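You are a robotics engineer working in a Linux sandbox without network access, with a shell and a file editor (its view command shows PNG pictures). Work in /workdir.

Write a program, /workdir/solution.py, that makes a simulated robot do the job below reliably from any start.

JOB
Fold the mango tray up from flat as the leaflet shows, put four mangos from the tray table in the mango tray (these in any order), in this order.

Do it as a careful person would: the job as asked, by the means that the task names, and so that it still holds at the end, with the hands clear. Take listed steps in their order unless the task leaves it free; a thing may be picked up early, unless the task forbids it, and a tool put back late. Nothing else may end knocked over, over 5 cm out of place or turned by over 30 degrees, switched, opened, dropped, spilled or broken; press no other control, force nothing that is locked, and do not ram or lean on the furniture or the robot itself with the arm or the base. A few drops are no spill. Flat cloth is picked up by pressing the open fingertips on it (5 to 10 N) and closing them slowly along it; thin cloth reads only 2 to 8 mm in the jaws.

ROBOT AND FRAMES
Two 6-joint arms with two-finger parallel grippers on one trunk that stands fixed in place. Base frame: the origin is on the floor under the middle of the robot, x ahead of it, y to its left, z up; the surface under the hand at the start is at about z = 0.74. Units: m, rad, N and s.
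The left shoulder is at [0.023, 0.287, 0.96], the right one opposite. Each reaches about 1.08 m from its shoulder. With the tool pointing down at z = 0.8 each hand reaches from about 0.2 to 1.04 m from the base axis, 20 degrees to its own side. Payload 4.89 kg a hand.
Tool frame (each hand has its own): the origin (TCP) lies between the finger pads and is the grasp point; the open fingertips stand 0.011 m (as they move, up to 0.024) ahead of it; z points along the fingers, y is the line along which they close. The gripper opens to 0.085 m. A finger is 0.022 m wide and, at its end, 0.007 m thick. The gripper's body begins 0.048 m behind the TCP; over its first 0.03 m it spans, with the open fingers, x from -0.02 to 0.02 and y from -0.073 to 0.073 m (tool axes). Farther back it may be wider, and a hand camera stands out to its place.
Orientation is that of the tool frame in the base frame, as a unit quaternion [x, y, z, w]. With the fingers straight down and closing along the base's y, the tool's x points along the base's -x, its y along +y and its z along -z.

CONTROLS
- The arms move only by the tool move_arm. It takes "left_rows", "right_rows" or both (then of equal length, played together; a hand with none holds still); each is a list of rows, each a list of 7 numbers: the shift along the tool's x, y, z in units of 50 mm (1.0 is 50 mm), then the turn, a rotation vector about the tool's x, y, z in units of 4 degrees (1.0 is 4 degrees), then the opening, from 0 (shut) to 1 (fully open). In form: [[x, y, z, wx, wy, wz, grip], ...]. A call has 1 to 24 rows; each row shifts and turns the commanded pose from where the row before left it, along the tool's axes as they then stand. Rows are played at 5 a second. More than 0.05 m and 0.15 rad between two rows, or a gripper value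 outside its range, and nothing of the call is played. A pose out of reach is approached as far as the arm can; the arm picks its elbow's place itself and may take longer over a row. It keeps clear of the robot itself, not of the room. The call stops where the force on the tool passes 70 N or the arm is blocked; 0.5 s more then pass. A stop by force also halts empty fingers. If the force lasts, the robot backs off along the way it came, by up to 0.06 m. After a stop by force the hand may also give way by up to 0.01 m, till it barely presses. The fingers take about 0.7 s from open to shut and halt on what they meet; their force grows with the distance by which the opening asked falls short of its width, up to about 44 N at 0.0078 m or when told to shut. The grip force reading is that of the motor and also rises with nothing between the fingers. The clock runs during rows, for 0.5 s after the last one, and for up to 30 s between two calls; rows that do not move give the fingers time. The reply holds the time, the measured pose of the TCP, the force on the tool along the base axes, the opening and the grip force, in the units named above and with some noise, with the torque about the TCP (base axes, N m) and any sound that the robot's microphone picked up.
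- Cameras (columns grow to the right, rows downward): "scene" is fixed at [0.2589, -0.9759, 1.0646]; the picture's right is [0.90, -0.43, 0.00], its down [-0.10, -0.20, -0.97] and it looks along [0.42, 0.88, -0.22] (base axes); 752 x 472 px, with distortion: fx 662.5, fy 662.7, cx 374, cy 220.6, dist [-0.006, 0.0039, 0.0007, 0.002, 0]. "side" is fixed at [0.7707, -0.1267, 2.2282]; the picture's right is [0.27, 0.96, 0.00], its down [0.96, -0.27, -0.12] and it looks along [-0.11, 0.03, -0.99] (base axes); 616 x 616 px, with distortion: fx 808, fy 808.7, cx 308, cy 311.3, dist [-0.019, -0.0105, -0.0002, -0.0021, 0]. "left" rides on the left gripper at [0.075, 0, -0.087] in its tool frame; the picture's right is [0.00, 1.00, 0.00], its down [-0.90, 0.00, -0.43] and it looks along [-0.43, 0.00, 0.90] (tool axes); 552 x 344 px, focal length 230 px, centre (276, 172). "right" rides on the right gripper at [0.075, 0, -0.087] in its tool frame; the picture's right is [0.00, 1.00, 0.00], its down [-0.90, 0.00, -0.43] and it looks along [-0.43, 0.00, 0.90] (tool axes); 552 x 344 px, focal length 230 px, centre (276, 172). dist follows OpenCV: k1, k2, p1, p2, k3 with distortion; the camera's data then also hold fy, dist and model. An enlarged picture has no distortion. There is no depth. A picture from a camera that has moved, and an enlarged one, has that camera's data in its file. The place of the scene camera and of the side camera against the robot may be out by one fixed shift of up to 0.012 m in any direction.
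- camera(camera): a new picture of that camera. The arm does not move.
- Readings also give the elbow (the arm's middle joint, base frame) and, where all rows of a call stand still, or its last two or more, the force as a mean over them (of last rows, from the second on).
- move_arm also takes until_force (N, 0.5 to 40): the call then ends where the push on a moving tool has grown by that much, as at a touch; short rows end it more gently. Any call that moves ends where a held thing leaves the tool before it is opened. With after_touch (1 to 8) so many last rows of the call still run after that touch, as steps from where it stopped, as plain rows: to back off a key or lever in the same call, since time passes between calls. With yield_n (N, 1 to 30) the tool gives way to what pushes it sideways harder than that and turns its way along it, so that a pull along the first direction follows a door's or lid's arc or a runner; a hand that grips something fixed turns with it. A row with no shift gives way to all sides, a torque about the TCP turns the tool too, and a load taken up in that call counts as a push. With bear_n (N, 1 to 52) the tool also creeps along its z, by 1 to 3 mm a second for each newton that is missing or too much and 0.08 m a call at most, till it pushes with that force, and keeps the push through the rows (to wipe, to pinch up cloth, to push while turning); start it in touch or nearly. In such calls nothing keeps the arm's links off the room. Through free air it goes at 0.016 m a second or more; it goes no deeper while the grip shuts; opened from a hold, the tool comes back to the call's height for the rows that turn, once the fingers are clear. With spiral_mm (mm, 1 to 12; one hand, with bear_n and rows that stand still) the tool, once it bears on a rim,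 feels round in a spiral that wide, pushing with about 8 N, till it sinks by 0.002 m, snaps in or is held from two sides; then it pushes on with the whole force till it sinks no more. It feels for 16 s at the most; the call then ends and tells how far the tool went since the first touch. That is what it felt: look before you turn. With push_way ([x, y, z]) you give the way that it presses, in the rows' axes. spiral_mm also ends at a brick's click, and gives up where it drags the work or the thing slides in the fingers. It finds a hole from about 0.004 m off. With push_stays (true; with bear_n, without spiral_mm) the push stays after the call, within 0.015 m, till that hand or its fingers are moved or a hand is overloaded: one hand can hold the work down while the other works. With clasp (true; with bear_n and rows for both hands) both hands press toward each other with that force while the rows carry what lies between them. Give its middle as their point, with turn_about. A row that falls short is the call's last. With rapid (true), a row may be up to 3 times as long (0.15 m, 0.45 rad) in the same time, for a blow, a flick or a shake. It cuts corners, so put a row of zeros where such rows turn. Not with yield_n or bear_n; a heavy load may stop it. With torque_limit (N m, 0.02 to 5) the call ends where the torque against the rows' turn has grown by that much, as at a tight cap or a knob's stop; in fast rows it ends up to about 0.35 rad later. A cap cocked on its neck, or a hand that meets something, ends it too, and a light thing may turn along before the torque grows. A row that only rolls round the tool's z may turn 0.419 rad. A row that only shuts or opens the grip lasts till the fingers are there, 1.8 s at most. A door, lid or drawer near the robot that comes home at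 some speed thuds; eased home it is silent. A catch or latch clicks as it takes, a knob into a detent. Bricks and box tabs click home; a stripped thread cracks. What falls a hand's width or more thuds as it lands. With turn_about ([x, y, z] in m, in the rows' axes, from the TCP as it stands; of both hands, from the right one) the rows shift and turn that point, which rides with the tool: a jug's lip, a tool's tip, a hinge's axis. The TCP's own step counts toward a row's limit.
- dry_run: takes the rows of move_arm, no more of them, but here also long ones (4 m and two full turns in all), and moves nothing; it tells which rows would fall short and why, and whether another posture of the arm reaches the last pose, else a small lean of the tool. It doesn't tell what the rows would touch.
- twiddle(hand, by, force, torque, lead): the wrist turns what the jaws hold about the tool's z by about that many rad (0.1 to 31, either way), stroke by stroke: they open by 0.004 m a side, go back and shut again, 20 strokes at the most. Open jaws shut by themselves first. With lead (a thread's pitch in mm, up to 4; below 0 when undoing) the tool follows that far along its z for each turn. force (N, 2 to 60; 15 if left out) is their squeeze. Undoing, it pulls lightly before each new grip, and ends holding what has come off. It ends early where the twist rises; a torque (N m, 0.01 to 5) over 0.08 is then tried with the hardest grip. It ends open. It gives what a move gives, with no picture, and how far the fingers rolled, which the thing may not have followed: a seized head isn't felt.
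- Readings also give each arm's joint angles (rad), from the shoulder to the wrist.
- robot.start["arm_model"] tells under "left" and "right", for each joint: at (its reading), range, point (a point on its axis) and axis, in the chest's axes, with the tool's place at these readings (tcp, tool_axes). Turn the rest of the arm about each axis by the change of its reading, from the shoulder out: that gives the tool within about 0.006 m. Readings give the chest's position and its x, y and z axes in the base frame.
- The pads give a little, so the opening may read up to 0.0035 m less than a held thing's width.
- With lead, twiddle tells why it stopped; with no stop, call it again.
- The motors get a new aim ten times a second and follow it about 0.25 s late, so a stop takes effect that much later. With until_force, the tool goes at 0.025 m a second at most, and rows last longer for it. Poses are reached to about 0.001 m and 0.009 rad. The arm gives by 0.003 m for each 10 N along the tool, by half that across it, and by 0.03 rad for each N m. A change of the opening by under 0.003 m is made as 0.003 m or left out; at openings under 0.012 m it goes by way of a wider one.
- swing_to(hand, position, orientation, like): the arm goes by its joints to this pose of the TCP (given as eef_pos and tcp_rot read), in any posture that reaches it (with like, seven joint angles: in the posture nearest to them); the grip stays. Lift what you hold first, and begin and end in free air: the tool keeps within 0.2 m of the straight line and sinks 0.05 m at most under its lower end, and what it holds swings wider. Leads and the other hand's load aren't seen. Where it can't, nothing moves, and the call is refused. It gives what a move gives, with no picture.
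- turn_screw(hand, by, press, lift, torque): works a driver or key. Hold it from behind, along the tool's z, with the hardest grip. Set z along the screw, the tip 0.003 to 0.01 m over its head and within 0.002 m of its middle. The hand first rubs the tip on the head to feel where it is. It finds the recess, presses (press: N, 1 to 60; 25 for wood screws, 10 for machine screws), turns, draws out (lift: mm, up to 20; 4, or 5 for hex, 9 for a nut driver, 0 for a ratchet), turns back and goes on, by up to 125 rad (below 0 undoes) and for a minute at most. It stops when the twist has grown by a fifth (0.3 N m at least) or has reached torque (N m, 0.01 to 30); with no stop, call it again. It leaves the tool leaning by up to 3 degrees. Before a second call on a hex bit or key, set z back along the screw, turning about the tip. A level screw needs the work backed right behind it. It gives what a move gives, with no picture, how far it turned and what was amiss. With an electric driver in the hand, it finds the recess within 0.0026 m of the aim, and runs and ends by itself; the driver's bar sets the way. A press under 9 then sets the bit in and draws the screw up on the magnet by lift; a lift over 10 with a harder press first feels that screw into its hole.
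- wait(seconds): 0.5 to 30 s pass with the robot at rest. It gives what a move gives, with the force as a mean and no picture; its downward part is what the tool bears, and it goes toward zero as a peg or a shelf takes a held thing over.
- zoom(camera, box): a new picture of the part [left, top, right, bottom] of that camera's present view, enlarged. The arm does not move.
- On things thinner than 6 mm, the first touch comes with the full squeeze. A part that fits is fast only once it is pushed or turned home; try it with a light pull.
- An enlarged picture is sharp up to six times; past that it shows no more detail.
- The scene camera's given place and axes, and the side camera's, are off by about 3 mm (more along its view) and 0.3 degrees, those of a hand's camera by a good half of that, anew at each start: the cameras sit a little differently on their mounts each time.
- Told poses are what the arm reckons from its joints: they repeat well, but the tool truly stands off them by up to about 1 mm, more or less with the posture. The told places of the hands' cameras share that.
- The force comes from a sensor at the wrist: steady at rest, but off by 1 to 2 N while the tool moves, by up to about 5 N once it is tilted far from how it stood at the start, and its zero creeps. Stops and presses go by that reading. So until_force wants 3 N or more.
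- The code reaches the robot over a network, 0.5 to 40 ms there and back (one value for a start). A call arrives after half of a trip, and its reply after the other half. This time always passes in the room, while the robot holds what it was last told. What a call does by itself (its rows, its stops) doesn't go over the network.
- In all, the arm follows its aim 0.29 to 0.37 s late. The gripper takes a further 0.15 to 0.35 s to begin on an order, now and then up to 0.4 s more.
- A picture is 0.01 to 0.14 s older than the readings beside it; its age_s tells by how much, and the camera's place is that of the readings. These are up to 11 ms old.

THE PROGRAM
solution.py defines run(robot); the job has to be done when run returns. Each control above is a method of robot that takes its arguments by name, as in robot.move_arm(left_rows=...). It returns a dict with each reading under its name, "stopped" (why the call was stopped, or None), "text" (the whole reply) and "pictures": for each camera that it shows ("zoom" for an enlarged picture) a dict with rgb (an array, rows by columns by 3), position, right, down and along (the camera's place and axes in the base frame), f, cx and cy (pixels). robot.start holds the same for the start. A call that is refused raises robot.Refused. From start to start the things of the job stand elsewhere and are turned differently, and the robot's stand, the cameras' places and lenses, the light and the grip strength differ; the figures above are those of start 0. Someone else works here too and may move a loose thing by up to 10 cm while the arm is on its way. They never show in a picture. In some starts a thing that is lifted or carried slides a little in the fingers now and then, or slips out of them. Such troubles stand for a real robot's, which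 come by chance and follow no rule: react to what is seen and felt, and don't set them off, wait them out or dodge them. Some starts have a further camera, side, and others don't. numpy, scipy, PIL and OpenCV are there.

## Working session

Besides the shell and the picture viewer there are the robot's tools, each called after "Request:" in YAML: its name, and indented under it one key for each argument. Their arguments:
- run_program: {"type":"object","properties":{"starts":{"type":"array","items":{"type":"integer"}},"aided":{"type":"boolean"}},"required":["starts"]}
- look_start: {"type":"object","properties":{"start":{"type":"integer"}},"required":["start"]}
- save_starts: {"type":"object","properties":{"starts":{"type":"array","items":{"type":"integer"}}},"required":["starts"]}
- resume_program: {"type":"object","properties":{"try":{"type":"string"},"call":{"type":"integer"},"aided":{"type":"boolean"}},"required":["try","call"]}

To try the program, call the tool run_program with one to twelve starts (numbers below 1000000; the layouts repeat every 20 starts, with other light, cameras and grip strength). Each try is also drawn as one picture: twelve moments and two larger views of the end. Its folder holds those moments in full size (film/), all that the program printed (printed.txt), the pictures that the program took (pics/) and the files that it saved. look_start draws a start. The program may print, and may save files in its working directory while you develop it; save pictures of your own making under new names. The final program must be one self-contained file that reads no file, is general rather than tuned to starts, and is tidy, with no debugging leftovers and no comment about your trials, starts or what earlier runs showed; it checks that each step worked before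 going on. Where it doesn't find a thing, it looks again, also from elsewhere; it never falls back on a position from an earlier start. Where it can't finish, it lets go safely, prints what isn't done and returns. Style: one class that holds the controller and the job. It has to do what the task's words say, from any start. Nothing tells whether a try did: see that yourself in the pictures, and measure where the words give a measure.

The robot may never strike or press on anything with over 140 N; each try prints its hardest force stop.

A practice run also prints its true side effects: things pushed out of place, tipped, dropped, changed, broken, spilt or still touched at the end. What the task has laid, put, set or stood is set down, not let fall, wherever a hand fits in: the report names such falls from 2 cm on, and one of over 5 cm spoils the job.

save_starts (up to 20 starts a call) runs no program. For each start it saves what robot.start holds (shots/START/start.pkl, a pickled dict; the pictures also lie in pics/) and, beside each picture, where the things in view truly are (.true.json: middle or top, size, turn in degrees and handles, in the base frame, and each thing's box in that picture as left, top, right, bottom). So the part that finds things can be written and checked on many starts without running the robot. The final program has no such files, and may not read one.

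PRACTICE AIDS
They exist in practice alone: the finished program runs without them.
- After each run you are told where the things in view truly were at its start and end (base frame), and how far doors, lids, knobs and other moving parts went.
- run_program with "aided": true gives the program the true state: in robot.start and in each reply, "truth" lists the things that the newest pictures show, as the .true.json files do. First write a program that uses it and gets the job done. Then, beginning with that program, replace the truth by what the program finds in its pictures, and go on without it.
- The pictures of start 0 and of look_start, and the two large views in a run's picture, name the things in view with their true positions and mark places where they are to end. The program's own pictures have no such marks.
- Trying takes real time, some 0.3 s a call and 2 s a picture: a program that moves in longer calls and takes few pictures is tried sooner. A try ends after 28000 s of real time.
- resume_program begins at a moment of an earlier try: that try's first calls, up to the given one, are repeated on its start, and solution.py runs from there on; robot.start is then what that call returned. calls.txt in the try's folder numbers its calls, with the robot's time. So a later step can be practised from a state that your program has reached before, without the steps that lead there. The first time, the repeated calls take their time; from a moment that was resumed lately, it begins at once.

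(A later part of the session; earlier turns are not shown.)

Request:
run_program:
  starts: [0,2,5,11,13,15,17,18]
  aided: true

```text
start 0: the program ran to its end; ended at 551 s after 355 calls; force stops 1, the hardest at 70 N; side effects: tray mango broken; picture: runs/036_start0/film.png
truly, at the start (base frame, m): mango tray middle [0.588, -0.069, 0.741], turned -82.0 degrees; mango middle [0.523, -0.443, 0.765], turned -27.0 degrees; mango tray inside top [0.592, -0.069, 0.743], turned -82.0 degrees; mango middle [0.756, -0.453, 0.765], turned -27.0 degrees; mango middle [0.686, 0.275, 0.765], turned 43.0 degrees; mango middle [0.528, 0.361, 0.765], turned -14.0 degrees; mango tray left outer wall middle [0.563, 0.112, 0.741], turned to 0.0 degrees (shut 90.0, open 0.0); mango tray left wall top middle [0.557, 0.149, 0.741], turned to 0.0 degrees (shut 90.0, open 0.0); mango tray left back ear middle [0.672, 0.124, 0.741], turned to 0.0 degrees (shut 90.0, open 0.0); mango tray left inner wall middle [0.552, 0.186, 0.741], turned to 0.0 degrees (shut 90.0, open 0.0); mango tray right inner wall middle [0.625, -0.325, 0.741], turned to 0.0 degrees (shut 90.0, open 0.0); mango tray right wall top middle [0.619, -0.288, 0.741], turned to 0.0 degrees (shut 90.0, open 0.0); mango tray right outer wall middle [0.614, -0.251, 0.741], turned to 0.0 degrees (shut 90.0, open 0.0); mango tray left front ear middle [0.454, 0.093, 0.741], turned to 0.0 degrees (shut 90.0, open 0.0); mango tray right back ear middle [0.722, -0.232, 0.741], turned to 0.0 degrees (shut 90.0, open 0.0); mango tray right front ear middle [0.505, -0.263, 0.741], turned to 0.0 degrees (shut 90.0, open 0.0)
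truly, at the end (base frame, m): mango tray middle [0.595, -0.069, 0.741], turned -83.0 degrees; mango middle [0.579, 0.036, 0.768], turned 13.0 degrees; mango tray inside top [0.599, -0.069, 0.743], turned -83.0 degrees; mango middle [0.603, -0.177, 0.768], turned 7.0 degrees; mango middle [0.6, -0.111, 0.769], turned 7.0 degrees; mango middle [0.589, -0.034, 0.768], turned 9.0 degrees; mango tray left wall top middle [0.576, 0.075, 0.811], turned to 88.6 degrees (shut 90.0, open 0.0); mango tray right wall top middle [0.613, -0.213, 0.811], turned to 89.8 degrees (shut 90.0, open 0.0); mango tray right front ear middle [0.572, -0.218, 0.775], turned to 89.6 degrees (shut 90.0, open 0.0); mango tray left outer wall middle [0.575, 0.078, 0.776], turned to 89.6 degrees (shut 90.0, open 0.0); mango tray left inner wall middle [0.576, 0.071, 0.777], turned to 90.8 degrees (shut 90.0, open 0.0); mango tray right outer wall middle [0.614, -0.216, 0.776], turned to 89.6 degrees (shut 90.0, open 0.0); mango tray left front ear middle [0.534, 0.069, 0.775], turned to 89.6 degrees (shut 90.0, open 0.0); mango tray right inner wall middle [0.613, -0.209, 0.776], turned to 89.6 degrees (shut 90.0, open 0.0); mango tray left back ear middle [0.618, 0.08, 0.775], turned to 89.6 degrees (shut 90.0, open 0.0); mango tray right back ear middle [0.655, -0.208, 0.775], turned to 89.6 degrees (shut 90.0, open 0.0)
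truly, parts that move: mango tray left outer wall turns from 90 (shut) to 0 (open) degrees: 0 at the start, 0 to 90.4 on the way, 89.6 at the end; mango tray left wall top turns from 90 (shut) to 0 (open) degrees: 0 at the start, -0.4 to 90.1 on the way, 88.6 at the end; mango tray left back ear turns from 90 (shut) to 0 (open) degrees: 0 at the start, -78.6 to 90 on the way, 89.6 at the end; mango tray left inner wall turns from 90 (shut) to 0 (open) degrees: 0 at the start, 0 to 126.2 on the way, 90.8 at the end; mango tray right inner wall turns from 90 (shut) to 0 (open) degrees: 0 at the start, 0 to 136.8 on the way, 89.6 at the end; mango tray right wall top turns from 90 (shut) to 0 (open) degrees: 0 at the start, -0.3 to 90.8 on the way, 89.8 at the end; mango tray right outer wall turns from 90 (shut) to 0 (open) degrees: 0 at the start, -0.5 to 90.4 on the way, 89.6 at the end; mango tray left front ear turns from 90 (shut) to 0 (open) degrees: 0 at the start, -76.3 to 90 on the way, 89.6 at the end
Folding the left ears: stopped in row 6 (right hand): the force on the tool passed its limit at 70 N (the readings are from after the stop); the commanded pose is now the measured one.
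Packing a mango: a mango met something on its way down.
Packing a mango: a mango met something on its way down.
Packing a mango: a mango met something on its way down.
The tray is folded and holds four mangos.
t=551 real 1186

start 2: the program ran to its end; ended at 480 s after 296 calls; force stops 0; side effects: tray mango broken; picture: runs/036_start2/film.png
truly, at the start (base frame, m): mango tray middle [0.759, 0.056, 0.741], turned -83.0 degrees; mango middle [0.628, -0.215, 0.765], turned 2.0 degrees; mango tray inside top [0.763, 0.057, 0.743], turned -83.0 degrees; mango middle [0.654, 0.41, 0.765], turned -12.0 degrees; mango middle [0.91, -0.231, 0.765], turned -33.0 degrees; mango middle [0.836, 0.372, 0.765], turned 12.0 degrees; mango tray left front ear middle [0.627, 0.221, 0.741], turned to 0.0 degrees (shut 90.0, open 0.0); mango tray left inner wall middle [0.725, 0.312, 0.741], turned to 0.0 degrees (shut 90.0, open 0.0); mango tray left wall top middle [0.73, 0.275, 0.741], turned to 0.0 degrees (shut 90.0, open 0.0); mango tray right front ear middle [0.673, -0.136, 0.741], turned to 0.0 degrees (shut 90.0, open 0.0); mango tray left outer wall middle [0.735, 0.238, 0.741], turned to 0.0 degrees (shut 90.0, open 0.0); mango tray right wall top middle [0.787, -0.163, 0.741], turned to 0.0 degrees (shut 90.0, open 0.0); mango tray right inner wall middle [0.792, -0.2, 0.741], turned to 0.0 degrees (shut 90.0, open 0.0); mango tray right outer wall middle [0.782, -0.125, 0.741], turned to 0.0 degrees (shut 90.0, open 0.0); mango tray left back ear middle [0.844, 0.249, 0.741], turned to 0.0 degrees (shut 90.0, open 0.0); mango tray front wall middle [0.648, 0.042, 0.741], turned to 0.0 degrees (shut 90.0, open 0.0)
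truly, at the end (base frame, m): mango tray middle [0.76, 0.056, 0.741], turned -82.0 degrees; mango middle [0.74, 0.162, 0.768], turned 12.0 degrees; mango tray inside top [0.764, 0.057, 0.743], turned -82.0 degrees; mango middle [0.765, 0.012, 0.768], turned 6.0 degrees; mango middle [0.77, -0.055, 0.768], turned 7.0 degrees; mango middle [0.756, 0.083, 0.768], turned 9.0 degrees; mango tray left wall top middle [0.74, 0.2, 0.811], turned to 89.0 degrees (shut 90.0, open 0.0); mango tray right wall top middle [0.78, -0.087, 0.811], turned to 87.7 degrees (shut 90.0, open 0.0); mango tray right front ear middle [0.739, -0.093, 0.775], turned to 89.6 degrees (shut 90.0, open 0.0); mango tray left outer wall middle [0.739, 0.203, 0.776], turned to 89.6 degrees (shut 90.0, open 0.0); mango tray left inner wall middle [0.74, 0.196, 0.777], turned to 90.4 degrees (shut 90.0, open 0.0); mango tray left front ear middle [0.698, 0.194, 0.775], turned to 89.6 degrees (shut 90.0, open 0.0); mango tray right outer wall middle [0.781, -0.091, 0.776], turned to 89.6 degrees (shut 90.0, open 0.0); mango tray right inner wall middle [0.78, -0.084, 0.777], turned to 91.7 degrees (shut 90.0, open 0.0); mango tray left back ear middle [0.781, 0.206, 0.775], turned to 89.6 degrees (shut 90.0, open 0.0); mango tray right back ear middle [0.822, -0.081, 0.775], turned to 89.6 degrees (shut 90.0, open 0.0)
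truly, parts that move: mango tray left front ear turns from 90 (shut) to 0 (open) degrees: 0 at the start, -78.9 to 90.1 on the way, 89.6 at the end; mango tray left inner wall turns from 90 (shut) to 0 (open) degrees: 0 at the start, 0 to 128.5 on the way, 90.4 at the end; mango tray left wall top turns from 90 (shut) to 0 (open) degrees: 0 at the start, -0.4 to 90.5 on the way, 89 at the end; mango tray right front ear turns from 90 (shut) to 0 (open) degrees: 0 at the start, -78.9 to 90.1 on the way, 89.6 at the end; mango tray left outer wall turns from 90 (shut) to 0 (open) degrees: 0 at the start, 0 to 90.4 on the way, 89.6 at the end; mango tray right wall top turns from 90 (shut) to 0 (open) degrees: 0 at the start, -0.5 to 89 on the way, 87.7 at the end; mango tray right inner wall turns from 90 (shut) to 0 (open) degrees: 0 at the start, 0 to 137.7 on the way, 91.7 at the end; mango tray right outer wall turns from 90 (shut) to 0 (open) degrees: 0 at the start, -0.4 to 90.4 on the way, 89.6 at the end
The tray is folded and holds four mangos.
t=480 real 974

start 5: the program ran to its end; ended at 743 s after 542 calls; force stops 0; side effects: none; picture: runs/036_start5/film.png
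truly, at the start (base frame, m): mango tray middle [0.706, 0.069, 0.741], turned -64.0 degrees; mango middle [0.78, -0.311, 0.765], turned 25.0 degrees; mango tray inside top [0.709, 0.071, 0.743], turned -64.0 degrees; mango middle [0.573, -0.32, 0.765], turned -14.0 degrees; mango middle [0.559, 0.42, 0.765], turned -28.0 degrees; mango middle [0.772, 0.482, 0.765], turned -15.0 degrees; mango tray left wall top middle [0.61, 0.268, 0.741], turned to 0.0 degrees (shut 90.0, open 0.0); mango tray left back ear middle [0.726, 0.279, 0.741], turned to 0.0 degrees (shut 90.0, open 0.0); mango tray left outer wall middle [0.626, 0.234, 0.741], turned to 0.0 degrees (shut 90.0, open 0.0); mango tray left inner wall middle [0.594, 0.302, 0.741], turned to 0.0 degrees (shut 90.0, open 0.0); mango tray left front ear middle [0.529, 0.184, 0.741], turned to 0.0 degrees (shut 90.0, open 0.0); mango tray right front ear middle [0.685, -0.14, 0.741], turned to 0.0 degrees (shut 90.0, open 0.0); mango tray back wall middle [0.806, 0.118, 0.741], turned to 0.0 degrees (shut 90.0, open 0.0); mango tray front wall middle [0.606, 0.021, 0.741], turned to 0.0 degrees (shut 90.0, open 0.0); leaflet middle [0.994, 0.157, 0.873], turned -83.0 degrees; mango tray right outer wall middle [0.785, -0.095, 0.741], turned to 0.0 degrees (shut 90.0, open 0.0)
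truly, at the end (base frame, m): mango tray middle [0.713, 0.071, 0.741], turned -64.0 degrees; mango middle [0.674, 0.156, 0.769], turned 26.0 degrees; mango tray inside top [0.717, 0.073, 0.743], turned -64.0 degrees; mango middle [0.754, -0.015, 0.769], turned 27.0 degrees; mango middle [0.705, 0.087, 0.769], turned 25.0 degrees; mango middle [0.823, -0.211, 0.765], turned 28.0 degrees; mango tray left wall top middle [0.649, 0.202, 0.811], turned to 89.3 degrees (shut 90.0, open 0.0); mango tray right wall top middle [0.777, -0.059, 0.811], turned to 87.5 degrees (shut 90.0, open 0.0); mango tray left back ear middle [0.687, 0.22, 0.775], turned to 89.6 degrees (shut 90.0, open 0.0); mango tray left outer wall middle [0.648, 0.205, 0.776], turned to 89.6 degrees (shut 90.0, open 0.0); mango tray left inner wall middle [0.651, 0.198, 0.777], turned to 90.1 degrees (shut 90.0, open 0.0); mango tray right front ear middle [0.739, -0.078, 0.775], turned to 89.6 degrees (shut 90.0, open 0.0); mango tray left front ear middle [0.612, 0.183, 0.775], turned to 89.6 degrees (shut 90.0, open 0.0); mango tray right inner wall middle [0.775, -0.056, 0.777], turned to 91.9 degrees (shut 90.0, open 0.0); mango tray right outer wall middle [0.778, -0.062, 0.776], turned to 89.6 degrees (shut 90.0, open 0.0); mango tray right back ear middle [0.814, -0.041, 0.775], turned to 89.6 degrees (shut 90.0, open 0.0)
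truly, parts that move: mango tray left wall top turns from 90 (shut) to 0 (open) degrees: 0 at the start, -0.4 to 90.7 on the way, 89.3 at the end; mango tray left back ear turns from 90 (shut) to 0 (open) degrees: 0 at the start, -78.6 to 90 on the way, 89.6 at the end; mango tray left outer wall turns from 90 (shut) to 0 (open) degrees: 0 at the start, 0 to 90.4 on the way, 89.6 at the end; mango tray left inner wall turns from 90 (shut) to 0 (open) degrees: 0 at the start, 0 to 129.1 on the way, 90.1 at the end; mango tray left front ear turns from 90 (shut) to 0 (open) degrees: 0 at the start, -78.8 to 90 on the way, 89.6 at the end; mango tray right front ear turns from 90 (shut) to 0 (open) degrees: 0 at the start, -78.8 to 90.1 on the way, 89.6 at the end; mango tray back wall turns from 90 (shut) to 0 (open) degrees: 0 at the start, 0 to 161.7 on the way, 89.3 at the end; mango tray front wall turns from 90 (shut) to 0 (open) degrees: 0 at the start, 0 to 161.9 on the way, 89.3 at the end
Packing a mango: a mango met something on its way down.
Packing a mango: a mango met something on its way down.
Packing a mango: a mango met something on its way down.
Packing a mango: a mango met something on its way down.
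Packing a mango: a mango met something on its way down.
Packing a mango: a mango met something on its way down.
Packing a mango: a mango met something on its way down.
Packing a mango: a mango met something on its way down.
Packing a mango: a mango met something on its way down.
Packing a mango: a mango met something on its way down.
Packing a mango: a mango met something on its way down.
Giving up, the mangos are not all packed: not all four mangos are in the tray.
t=743 real 1462

start 11: the program ran to its end; ended at 777 s after 556 calls; force stops 0; side effects: tray mango broken; picture: runs/036_start11/film.png
truly, at the start (base frame, m): mango tray middle [0.55, -0.036, 0.741], turned -104.0 degrees; mango middle [0.773, 0.346, 0.765], turned 32.0 degrees; mango tray inside top [0.554, -0.037, 0.743], turned -104.0 degrees; mango middle [0.712, -0.309, 0.765], turned -21.0 degrees; mango middle [0.523, 0.292, 0.765], turned -5.0 degrees; mango middle [0.525, -0.403, 0.765], turned -24.0 degrees; mango tray right outer wall middle [0.507, -0.214, 0.741], turned to 0.0 degrees (shut 90.0, open 0.0); mango tray right wall top middle [0.498, -0.251, 0.741], turned to 0.0 degrees (shut 90.0, open 0.0); mango tray right back ear middle [0.614, -0.237, 0.741], turned to 0.0 degrees (shut 90.0, open 0.0); mango tray right inner wall middle [0.489, -0.287, 0.741], turned to 0.0 degrees (shut 90.0, open 0.0); mango tray left front ear middle [0.486, 0.165, 0.741], turned to 0.0 degrees (shut 90.0, open 0.0); mango tray left outer wall middle [0.593, 0.142, 0.741], turned to 0.0 degrees (shut 90.0, open 0.0); mango tray left wall top middle [0.602, 0.178, 0.741], turned to 0.0 degrees (shut 90.0, open 0.0); mango tray left inner wall middle [0.611, 0.215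, 0.741], turned to 0.0 degrees (shut 90.0, open 0.0); mango tray right front ear middle [0.401, -0.185, 0.741], turned to 0.0 degrees (shut 90.0, open 0.0); mango tray back wall middle [0.658, -0.062, 0.741], turned to 0.0 degrees (shut 90.0, open 0.0)
truly, at the end (base frame, m): mango tray middle [0.555, -0.037, 0.741], turned -104.0 degrees; mango middle [0.58, 0.055, 0.769], turned -11.0 degrees; mango tray inside top [0.559, -0.038, 0.743], turned -104.0 degrees; mango middle [0.531, -0.142, 0.769], turned -14.0 degrees; mango middle [0.545, -0.062, 0.768], turned -13.0 degrees; mango middle [0.612, 0.238, 0.765], turned -15.0 degrees; mango tray right wall top middle [0.52, -0.178, 0.811], turned to 90.1 degrees (shut 90.0, open 0.0); mango tray left wall top middle [0.591, 0.104, 0.81], turned to 92.8 degrees (shut 90.0, open 0.0); mango tray right outer wall middle [0.519, -0.181, 0.776], turned to 89.6 degrees (shut 90.0, open 0.0); mango tray right inner wall middle [0.521, -0.174, 0.776], turned to 89.3 degrees (shut 90.0, open 0.0); mango tray left front ear middle [0.55, 0.114, 0.775], turned to 89.6 degrees (shut 90.0, open 0.0); mango tray right back ear middle [0.56, -0.188, 0.775], turned to 89.6 degrees (shut 90.0, open 0.0); mango tray right front ear middle [0.479, -0.168, 0.775], turned to 89.6 degrees (shut 90.0, open 0.0); mango tray left outer wall middle [0.591, 0.107, 0.776], turned to 89.6 degrees (shut 90.0, open 0.0); mango tray left inner wall middle [0.59, 0.1, 0.776], turned to 86.6 degrees (shut 90.0, open 0.0); mango tray left back ear middle [0.631, 0.093, 0.775], turned to 89.6 degrees (shut 90.0, open 0.0)
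truly, parts that move: mango tray right outer wall turns from 90 (shut) to 0 (open) degrees: 0 at the start, -0.6 to 90.4 on the way, 89.6 at the end; mango tray right wall top turns from 90 (shut) to 0 (open) degrees: 0 at the start, -0.4 to 91.2 on the way, 90.1 at the end; mango tray right back ear turns from 90 (shut) to 0 (open) degrees: 0 at the start, -78.8 to 90.1 on the way, 89.6 at the end; mango tray right inner wall turns from 90 (shut) to 0 (open) degrees: 0 at the start, 0 to 138.1 on the way, 89.3 at the end; mango tray left front ear turns from 90 (shut) to 0 (open) degrees: 0 at the start, -75.3 to 90.2 on the way, 89.6 at the end; mango tray left outer wall turns from 90 (shut) to 0 (open) degrees: 0 at the start, 0 to 90.4 on the way, 89.6 at the end; mango tray left wall top turns from 90 (shut) to 0 (open) degrees: 0 at the start, -0.5 to 94.3 on the way, 92.8 at the end; mango tray left inner wall turns from 90 (shut) to 0 (open) degrees: 0 at the start, 0 to 122 on the way, 86.6 at the end
Packing a mango: a mango met something on its way down.
Packing a mango: a mango met something on its way down.
Packing a mango: a mango met something on its way down.
Packing a mango: a mango met something on its way down.
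Packing a mango: a mango met something on its way down.
Packing a mango: a mango met something on its way down.
Packing a mango: a mango met something on its way down.
Packing a mango: a mango met something on its way down.
Packing a mango: a mango met something on its way down.
Packing a mango: a mango met something on its way down.
Packing a mango: a mango met something on its way down.
Giving up, the mangos are not all packed: not all four mangos are in the tray.
t=776 real 1684

start 13: the program ran to its end; ended at 619 s after 441 calls; force stops 0; side effects: tray mango broken; picture: runs/036_start13/film.png
truly, at the start (base frame, m): mango tray middle [0.572, -0.054, 0.741], turned -116.0 degrees; mango middle [0.54, -0.45, 0.765], turned 22.0 degrees; mango tray inside top [0.576, -0.056, 0.743], turned -116.0 degrees; mango middle [0.548, 0.259, 0.765], turned -4.0 degrees; mango middle [0.724, -0.425, 0.765], turned -5.0 degrees; mango middle [0.748, 0.352, 0.765], turned 3.0 degrees; mango tray left inner wall middle [0.686, 0.178, 0.741], turned to 0.0 degrees (shut 90.0, open 0.0); mango tray left wall top middle [0.669, 0.145, 0.741], turned to 0.0 degrees (shut 90.0, open 0.0); mango tray left outer wall middle [0.653, 0.11, 0.741], turned to 0.0 degrees (shut 90.0, open 0.0); mango tray left front ear middle [0.553, 0.156, 0.741], turned to 0.0 degrees (shut 90.0, open 0.0); mango tray left back ear middle [0.75, 0.06, 0.741], turned to 0.0 degrees (shut 90.0, open 0.0); mango tray right back ear middle [0.592, -0.264, 0.741], turned to 0.0 degrees (shut 90.0, open 0.0); mango tray right wall top middle [0.476, -0.253, 0.741], turned to 0.0 degrees (shut 90.0, open 0.0); mango tray right outer wall middle [0.492, -0.218, 0.741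], turned to 0.0 degrees (shut 90.0, open 0.0); mango tray right inner wall middle [0.459, -0.286, 0.741], turned to 0.0 degrees (shut 90.0, open 0.0); mango tray front wall middle [0.473, -0.005, 0.741], turned to 0.0 degrees (shut 90.0, open 0.0)
truly, at the end (base frame, m): mango tray middle [0.583, -0.056, 0.741], turned -117.0 degrees; mango middle [0.628, 0.029, 0.769], turned -26.0 degrees; mango tray inside top [0.586, -0.058, 0.743], turned -117.0 degrees; mango middle [0.528, -0.152, 0.769], turned -28.0 degrees; mango middle [0.567, -0.083, 0.768], turned -26.0 degrees; mango middle [0.691, 0.214, 0.765], turned -16.0 degrees; mango tray right wall top middle [0.517, -0.185, 0.811], turned to 90.0 degrees (shut 90.0, open 0.0); mango tray left wall top middle [0.649, 0.073, 0.811], turned to 89.3 degrees (shut 90.0, open 0.0); mango tray right back ear middle [0.554, -0.204, 0.775], turned to 89.6 degrees (shut 90.0, open 0.0); mango tray right outer wall middle [0.515, -0.188, 0.776], turned to 89.6 degrees (shut 90.0, open 0.0); mango tray right inner wall middle [0.518, -0.182, 0.776], turned to 89.4 degrees (shut 90.0, open 0.0); mango tray left front ear middle [0.612, 0.092, 0.775], turned to 89.6 degrees (shut 90.0, open 0.0); mango tray right front ear middle [0.479, -0.166, 0.775], turned to 89.6 degrees (shut 90.0, open 0.0); mango tray left outer wall middle [0.651, 0.076, 0.776], turned to 89.6 degrees (shut 90.0, open 0.0); mango tray left inner wall middle [0.647, 0.07, 0.777], turned to 90.1 degrees (shut 90.0, open 0.0); mango tray front wall middle [0.514, -0.021, 0.776], turned to 89.3 degrees (shut 90.0, open 0.0)
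truly, parts that move: mango tray left inner wall turns from 90 (shut) to 0 (open) degrees: 0 at the start, 0 to 124.3 on the way, 90.1 at the end; mango tray left wall top turns from 90 (shut) to 0 (open) degrees: 0 at the start, -0.4 to 90.9 on the way, 89.3 at the end; mango tray left outer wall turns from 90 (shut) to 0 (open) degrees: 0 at the start, 0 to 90.4 on the way, 89.6 at the end; mango tray left front ear turns from 90 (shut) to 0 (open) degrees: 0 at the start, -74.8 to 90 on the way, 89.6 at the end; mango tray left back ear turns from 90 (shut) to 0 (open) degrees: 0 at the start, -78.8 to 90 on the way, 89.6 at the end; mango tray right back ear turns from 90 (shut) to 0 (open) degrees: 0 at the start, -78.8 to 90 on the way, 89.6 at the end; mango tray right wall top turns from 90 (shut) to 0 (open) degrees: 0 at the start, -0.5 to 91.1 on the way, 90 at the end; mango tray right outer wall turns from 90 (shut) to 0 (open) degrees: 0 at the start, -0.4 to 90.4 on the way, 89.6 at the end
Packing a mango: a mango met something on its way down.
Packing a mango: a mango met something on its way down.
Packing a mango: a mango met something on its way down.
Packing a mango: the jaws closed on nothing.
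Packing a mango: the jaws closed on nothing.
Packing a mango: the jaws closed on nothing.
Packing a mango: the jaws closed on nothing.
Packing a mango: the jaws closed on nothing.
Packing a mango: the jaws closed on nothing.
Packing a mango: the jaws closed on nothing.
Packing a mango: the jaws closed on nothing.
Giving up, the mangos are not all packed: not all four mangos are in the tray.
t=619 real 1143

start 15: the program ran to its end; ended at 525 s after 335 calls; force stops 0; side effects: tray mango broken; picture: runs/036_start15/film.png
truly, at the start (base frame, m): mango tray middle [0.518, -0.058, 0.741], turned -68.0 degrees; mango middle [0.533, 0.365, 0.765], turned -23.0 degrees; mango tray inside top [0.521, -0.057, 0.743], turned -68.0 degrees; mango middle [0.68, -0.389, 0.765], turned -12.0 degrees; mango middle [0.461, 0.251, 0.765], turned -3.0 degrees; mango middle [0.482, -0.468, 0.765], turned -4.0 degrees; mango tray left back ear middle [0.553, 0.15, 0.741], turned to -0.0 degrees (shut 90.0, open 0.0); mango tray right front ear middle [0.482, -0.266, 0.742], turned to 0.0 degrees (shut 90.0, open 0.0); mango tray right outer wall middle [0.585, -0.228, 0.742], turned to 0.0 degrees (shut 90.0, open 0.0); mango tray right wall top middle [0.599, -0.263, 0.742], turned to -0.0 degrees (shut 90.0, open 0.0); mango tray right inner wall middle [0.613, -0.298, 0.742], turned to -0.0 degrees (shut 90.0, open 0.0); mango tray front wall middle [0.414, -0.099, 0.741], turned to 0.0 degrees (shut 90.0, open 0.0); mango tray left inner wall middle [0.422, 0.182, 0.742], turned to 0.0 degrees (shut 90.0, open 0.0); mango tray left wall top middle [0.436, 0.147, 0.742], turned to 0.0 degrees (shut 90.0, open 0.0); mango tray right back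 ear middle [0.686, -0.184, 0.742], turned to 0.0 degrees (shut 90.0, open 0.0); mango tray left outer wall middle [0.45, 0.112, 0.742], turned to 0.0 degrees (shut 90.0, open 0.0)
truly, at the end (base frame, m): mango tray middle [0.522, -0.059, 0.741], turned -68.0 degrees; mango middle [0.485, 0.032, 0.769], turned 26.0 degrees; mango tray inside top [0.526, -0.058, 0.743], turned -68.0 degrees; mango middle [0.566, -0.158, 0.769], turned 22.0 degrees; mango middle [0.535, -0.102, 0.769], turned 17.0 degrees; mango middle [0.512, -0.033, 0.768], turned 21.0 degrees; mango tray left wall top middle [0.468, 0.075, 0.811], turned to 86.0 degrees (shut 90.0, open 0.0); mango tray right wall top middle [0.577, -0.194, 0.81], turned to 91.3 degrees (shut 90.0, open 0.0); mango tray left back ear middle [0.506, 0.091, 0.775], turned to 89.6 degrees (shut 90.0, open 0.0); mango tray left outer wall middle [0.466, 0.078, 0.776], turned to 89.6 degrees (shut 90.0, open 0.0); mango tray left inner wall middle [0.469, 0.072, 0.777], turned to 93.4 degrees (shut 90.0, open 0.0); mango tray right front ear middle [0.538, -0.21, 0.775], turned to 89.6 degrees (shut 90.0, open 0.0); mango tray left front ear middle [0.429, 0.059, 0.775], turned to 89.6 degrees (shut 90.0, open 0.0); mango tray right outer wall middle [0.578, -0.197, 0.776], turned to 89.6 degrees (shut 90.0, open 0.0); mango tray right inner wall middle [0.575, -0.191, 0.776], turned to 88.1 degrees (shut 90.0, open 0.0); mango tray right back ear middle [0.615, -0.178, 0.775], turned to 89.6 degrees (shut 90.0, open 0.0)
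truly, parts that move: mango tray left back ear turns from 90 (shut) to 0 (open) degrees: -0 at the start, -78.9 to 90 on the way, 89.6 at the end; mango tray right front ear turns from 90 (shut) to 0 (open) degrees: 0 at the start, -76.7 to 90 on the way, 89.6 at the end; mango tray right outer wall turns from 90 (shut) to 0 (open) degrees: 0 at the start, -0.4 to 90.4 on the way, 89.6 at the end; mango tray right wall top turns from 90 (shut) to 0 (open) degrees: -0 at the start, -0.6 to 92.4 on the way, 91.3 at the end; mango tray right inner wall turns from 90 (shut) to 0 (open) degrees: -0 at the start, -0.1 to 136.6 on the way, 88.1 at the end; mango tray front wall turns from 90 (shut) to 0 (open) degrees: 0 at the start, 0 to 161.4 on the way, 89.3 at the end; mango tray left inner wall turns from 90 (shut) to 0 (open) degrees: 0 at the start, 0 to 125 on the way, 93.4 at the end; mango tray left wall top turns from 90 (shut) to 0 (open) degrees: 0 at the start, -0.3 to 87.1 on the way, 86 at the end
Packing a mango: a mango met something on its way down.
Packing a mango: a mango met something on its way down.
The tray is folded and holds four mangos.
t=525 real 1092

start 17: the program ran to its end; ended at 754 s after 546 calls; force stops 1, the hardest at 70 N; side effects: tray mango broken; tray mango broken; picture: runs/036_start17/film.png
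truly, at the start (base frame, m): mango tray middle [0.738, -0.074, 0.741], turned 81.0 degrees; mango middle [0.646, -0.464, 0.765], turned 42.0 degrees; mango tray inside top [0.734, -0.074, 0.743], turned 81.0 degrees; mango middle [0.652, 0.293, 0.765], turned 0.0 degrees; mango middle [0.922, 0.196, 0.765], turned 31.0 degrees; mango middle [0.836, -0.448, 0.765], turned -12.0 degrees; mango tray left inner wall middle [0.698, -0.329, 0.741], turned to 0.0 degrees (shut 90.0, open 0.0); mango tray left wall top middle [0.704, -0.293, 0.741], turned to 0.0 degrees (shut 90.0, open 0.0); mango tray left outer wall middle [0.71, -0.255, 0.741], turned to 0.0 degrees (shut 90.0, open 0.0); mango tray right back ear middle [0.657, 0.12, 0.741], turned to 0.0 degrees (shut 90.0, open 0.0); mango tray left back ear middle [0.602, -0.235, 0.741], turned to 0.0 degrees (shut 90.0, open 0.0); mango tray left front ear middle [0.819, -0.269, 0.741], turned to 0.0 degrees (shut 90.0, open 0.0); mango tray right wall top middle [0.772, 0.144, 0.741], turned to 0.0 degrees (shut 90.0, open 0.0); mango tray right inner wall middle [0.778, 0.181, 0.741], turned to 0.0 degrees (shut 90.0, open 0.0); mango tray right outer wall middle [0.766, 0.107, 0.741], turned to 0.0 degrees (shut 90.0, open 0.0); mango tray back wall middle [0.628, -0.057, 0.741], turned to 0.0 degrees (shut 90.0, open 0.0)
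truly, at the end (base frame, m): mango tray middle [0.749, -0.068, 0.741], turned 79.0 degrees; mango middle [0.766, 0.025, 0.769], turned -12.0 degrees; mango tray inside top [0.745, -0.068, 0.743], turned 79.0 degrees; mango middle [0.731, -0.161, 0.769], turned -9.0 degrees; mango middle [0.754, -0.046, 0.768], turned -8.0 degrees; mango middle [0.672, -0.349, 0.765], turned -9.0 degrees; mango tray left wall top middle [0.722, -0.211, 0.811], turned to 86.5 degrees (shut 90.0, open 0.0); mango tray right wall top middle [0.775, 0.074, 0.81], turned to 91.3 degrees (shut 90.0, open 0.0); mango tray right back ear middle [0.734, 0.082, 0.775], turned to 89.6 degrees (shut 90.0, open 0.0); mango tray left outer wall middle [0.722, -0.214, 0.776], turned to 89.6 degrees (shut 90.0, open 0.0); mango tray left inner wall middle [0.723, -0.207, 0.777], turned to 92.9 degrees (shut 90.0, open 0.0); mango tray left back ear middle [0.681, -0.203, 0.775], turned to 89.6 degrees (shut 90.0, open 0.0); mango tray left front ear middle [0.763, -0.219, 0.775], turned to 89.6 degrees (shut 90.0, open 0.0); mango tray right outer wall middle [0.776, 0.078, 0.776], turned to 89.6 degrees (shut 90.0, open 0.0); mango tray right inner wall middle [0.775, 0.071, 0.776], turned to 88.1 degrees (shut 90.0, open 0.0); mango tray right front ear middle [0.817, 0.067, 0.775], turned to 89.6 degrees (shut 90.0, open 0.0)
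truly, parts that move: mango tray left inner wall turns from 90 (shut) to 0 (open) degrees: 0 at the start, 0 to 138.6 on the way, 92.9 at the end; mango tray left wall top turns from 90 (shut) to 0 (open) degrees: 0 at the start, -0.5 to 87.5 on the way, 86.5 at the end; mango tray left outer wall turns from 90 (shut) to 0 (open) degrees: 0 at the start, -0.3 to 90.4 on the way, 89.6 at the end; mango tray right back ear turns from 90 (shut) to 0 (open) degrees: 0 at the start, -71.3 to 90 on the way, 89.6 at the end; mango tray left back ear turns from 90 (shut) to 0 (open) degrees: 0 at the start, -71.3 to 90 on the way, 89.6 at the end; mango tray left front ear turns from 90 (shut) to 0 (open) degrees: 0 at the start, -77.6 to 90 on the way, 89.6 at the end; mango tray right wall top turns from 90 (shut) to 0 (open) degrees: 0 at the start, -0.3 to 92.9 on the way, 91.3 at the end; mango tray right inner wall turns from 90 (shut) to 0 (open) degrees: 0 at the start, 0 to 123.1 on the way, 88.1 at the end
Folding the right end wall: stopped in row 4 (left hand): the force on the tool passed its limit at 70 N (the readings are from after the stop); the commanded pose is now the measured one.
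Packing a mango: stopped in row 3 (left hand): the held thing left the tool; the commanded pose is now the measured one.
Packing a mango: a mango met something on its way down.
Packing a mango: a mango met something on its way down.
Packing a mango: a mango met something on its way down.
Packing a mango: a mango met something on its way down.
Packing a mango: a mango met something on its way down.
Packing a mango: a mango met something on its way down.
Packing a mango: a mango met something on its way down.
Packing a mango: a mango met something on its way down.
Packing a mango: a mango met something on its way down.
Packing a mango: a mango met something on its way down.
Giving up, the mangos are not all packed: not all four mangos are in the tray.
t=754 real 1548

start 18: the program ran to its end; ended at 830 s after 585 calls; force stops 0; side effects: tray mango broken; picture: runs/036_start18/film.png
truly, at the start (base frame, m): mango tray middle [0.691, -0.128, 0.741], turned -95.0 degrees; mango middle [0.775, -0.417, 0.765], turned -10.0 degrees; mango tray inside top [0.695, -0.128, 0.743], turned -95.0 degrees; mango middle [0.792, 0.225, 0.765], turned -31.0 degrees; mango middle [0.589, 0.375, 0.765], turned -39.0 degrees; mango middle [0.566, -0.382, 0.765], turned 27.0 degrees; mango tray right inner wall middle [0.668, -0.385, 0.741], turned to 0.0 degrees (shut 90.0, open 0.0); mango tray right wall top middle [0.671, -0.348, 0.741], turned to 0.0 degrees (shut 90.0, open 0.0); mango tray right outer wall middle [0.675, -0.31, 0.741], turned to 0.0 degrees (shut 90.0, open 0.0); mango tray right front ear middle [0.566, -0.297, 0.741], turned to 0.0 degrees (shut 90.0, open 0.0); mango tray right back ear middle [0.784, -0.316, 0.741],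 turned to 0.0 degrees (shut 90.0, open 0.0); mango tray left front ear middle [0.598, 0.061, 0.741], turned to 0.0 degrees (shut 90.0, open 0.0); mango tray left inner wall middle [0.714, 0.13, 0.741], turned to 0.0 degrees (shut 90.0, open 0.0); mango tray left wall top middle [0.71, 0.092, 0.741], turned to 0.0 degrees (shut 90.0, open 0.0); mango tray left outer wall middle [0.707, 0.055, 0.741], turned to 0.0 degrees (shut 90.0, open 0.0); mango tray front wall middle [0.58, -0.118, 0.741], turned to 0.0 degrees (shut 90.0, open 0.0)
truly, at the end (base frame, m): mango tray middle [0.695, -0.128, 0.741], turned -95.0 degrees; mango middle [0.687, -0.152, 0.768], turned -4.0 degrees; mango tray inside top [0.699, -0.128, 0.743], turned -95.0 degrees; mango middle [0.686, -0.223, 0.769], turned -3.0 degrees; mango middle [0.703, -0.029, 0.769], turned -5.0 degrees; mango middle [0.71, 0.151, 0.765], turned -4.0 degrees; mango tray right wall top middle [0.681, -0.273, 0.811], turned to 89.4 degrees (shut 90.0, open 0.0); mango tray left wall top middle [0.708, 0.016, 0.811], turned to 87.2 degrees (shut 90.0, open 0.0); mango tray right outer wall middle [0.681, -0.276, 0.776], turned to 89.6 degrees (shut 90.0, open 0.0); mango tray left front ear middle [0.666, 0.02, 0.775], turned to 89.6 degrees (shut 90.0, open 0.0); mango tray right inner wall middle [0.682, -0.269, 0.777], turned to 90.0 degrees (shut 90.0, open 0.0); mango tray right front ear middle [0.64, -0.269, 0.775], turned to 89.6 degrees (shut 90.0, open 0.0); mango tray left outer wall middle [0.708, 0.02, 0.776], turned to 89.6 degrees (shut 90.0, open 0.0); mango tray left inner wall middle [0.708, 0.013, 0.777], turned to 92.2 degrees (shut 90.0, open 0.0); mango tray right back ear middle [0.723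, -0.276, 0.775], turned to 89.6 degrees (shut 90.0, open 0.0); mango tray left back ear middle [0.75, 0.013, 0.775], turned to 89.6 degrees (shut 90.0, open 0.0)
truly, parts that move: mango tray right inner wall turns from 90 (shut) to 0 (open) degrees: 0 at the start, 0 to 137.9 on the way, 90 at the end; mango tray right wall top turns from 90 (shut) to 0 (open) degrees: 0 at the start, -0.3 to 90.5 on the way, 89.4 at the end; mango tray right outer wall turns from 90 (shut) to 0 (open) degrees: 0 at the start, -0.2 to 90.4 on the way, 89.6 at the end; mango tray right front ear turns from 90 (shut) to 0 (open) degrees: 0 at the start, -72.1 to 90.1 on the way, 89.6 at the end; mango tray right back ear turns from 90 (shut) to 0 (open) degrees: 0 at the start, -78.7 to 90.1 on the way, 89.6 at the end; mango tray left front ear turns from 90 (shut) to 0 (open) degrees: 0 at the start, -72.1 to 90.3 on the way, 89.6 at the end; mango tray left inner wall turns from 90 (shut) to 0 (open) degrees: 0 at the start, -0.1 to 122.6 on the way, 92.2 at the end; mango tray left wall top turns from 90 (shut) to 0 (open) degrees: 0 at the start, -0.3 to 88.8 on the way, 87.2 at the end
Packing a mango: a mango met something on its way down.
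Packing a mango: a mango met something on its way down.
Packing a mango: a mango met something on its way down.
Packing a mango: a mango met something on its way down.
Packing a mango: a mango met something on its way down.
Packing a mango: a mango met something on its way down.
Packing a mango: a mango met something on its way down.
Packing a mango: a mango met something on its way down.
Packing a mango: a mango met something on its way down.
Packing a mango: a mango met something on its way down.
Packing a mango: a mango met something on its way down.
Giving up, the mangos are not all packed: not all four mangos are in the tray.
t=830 real 1699
```

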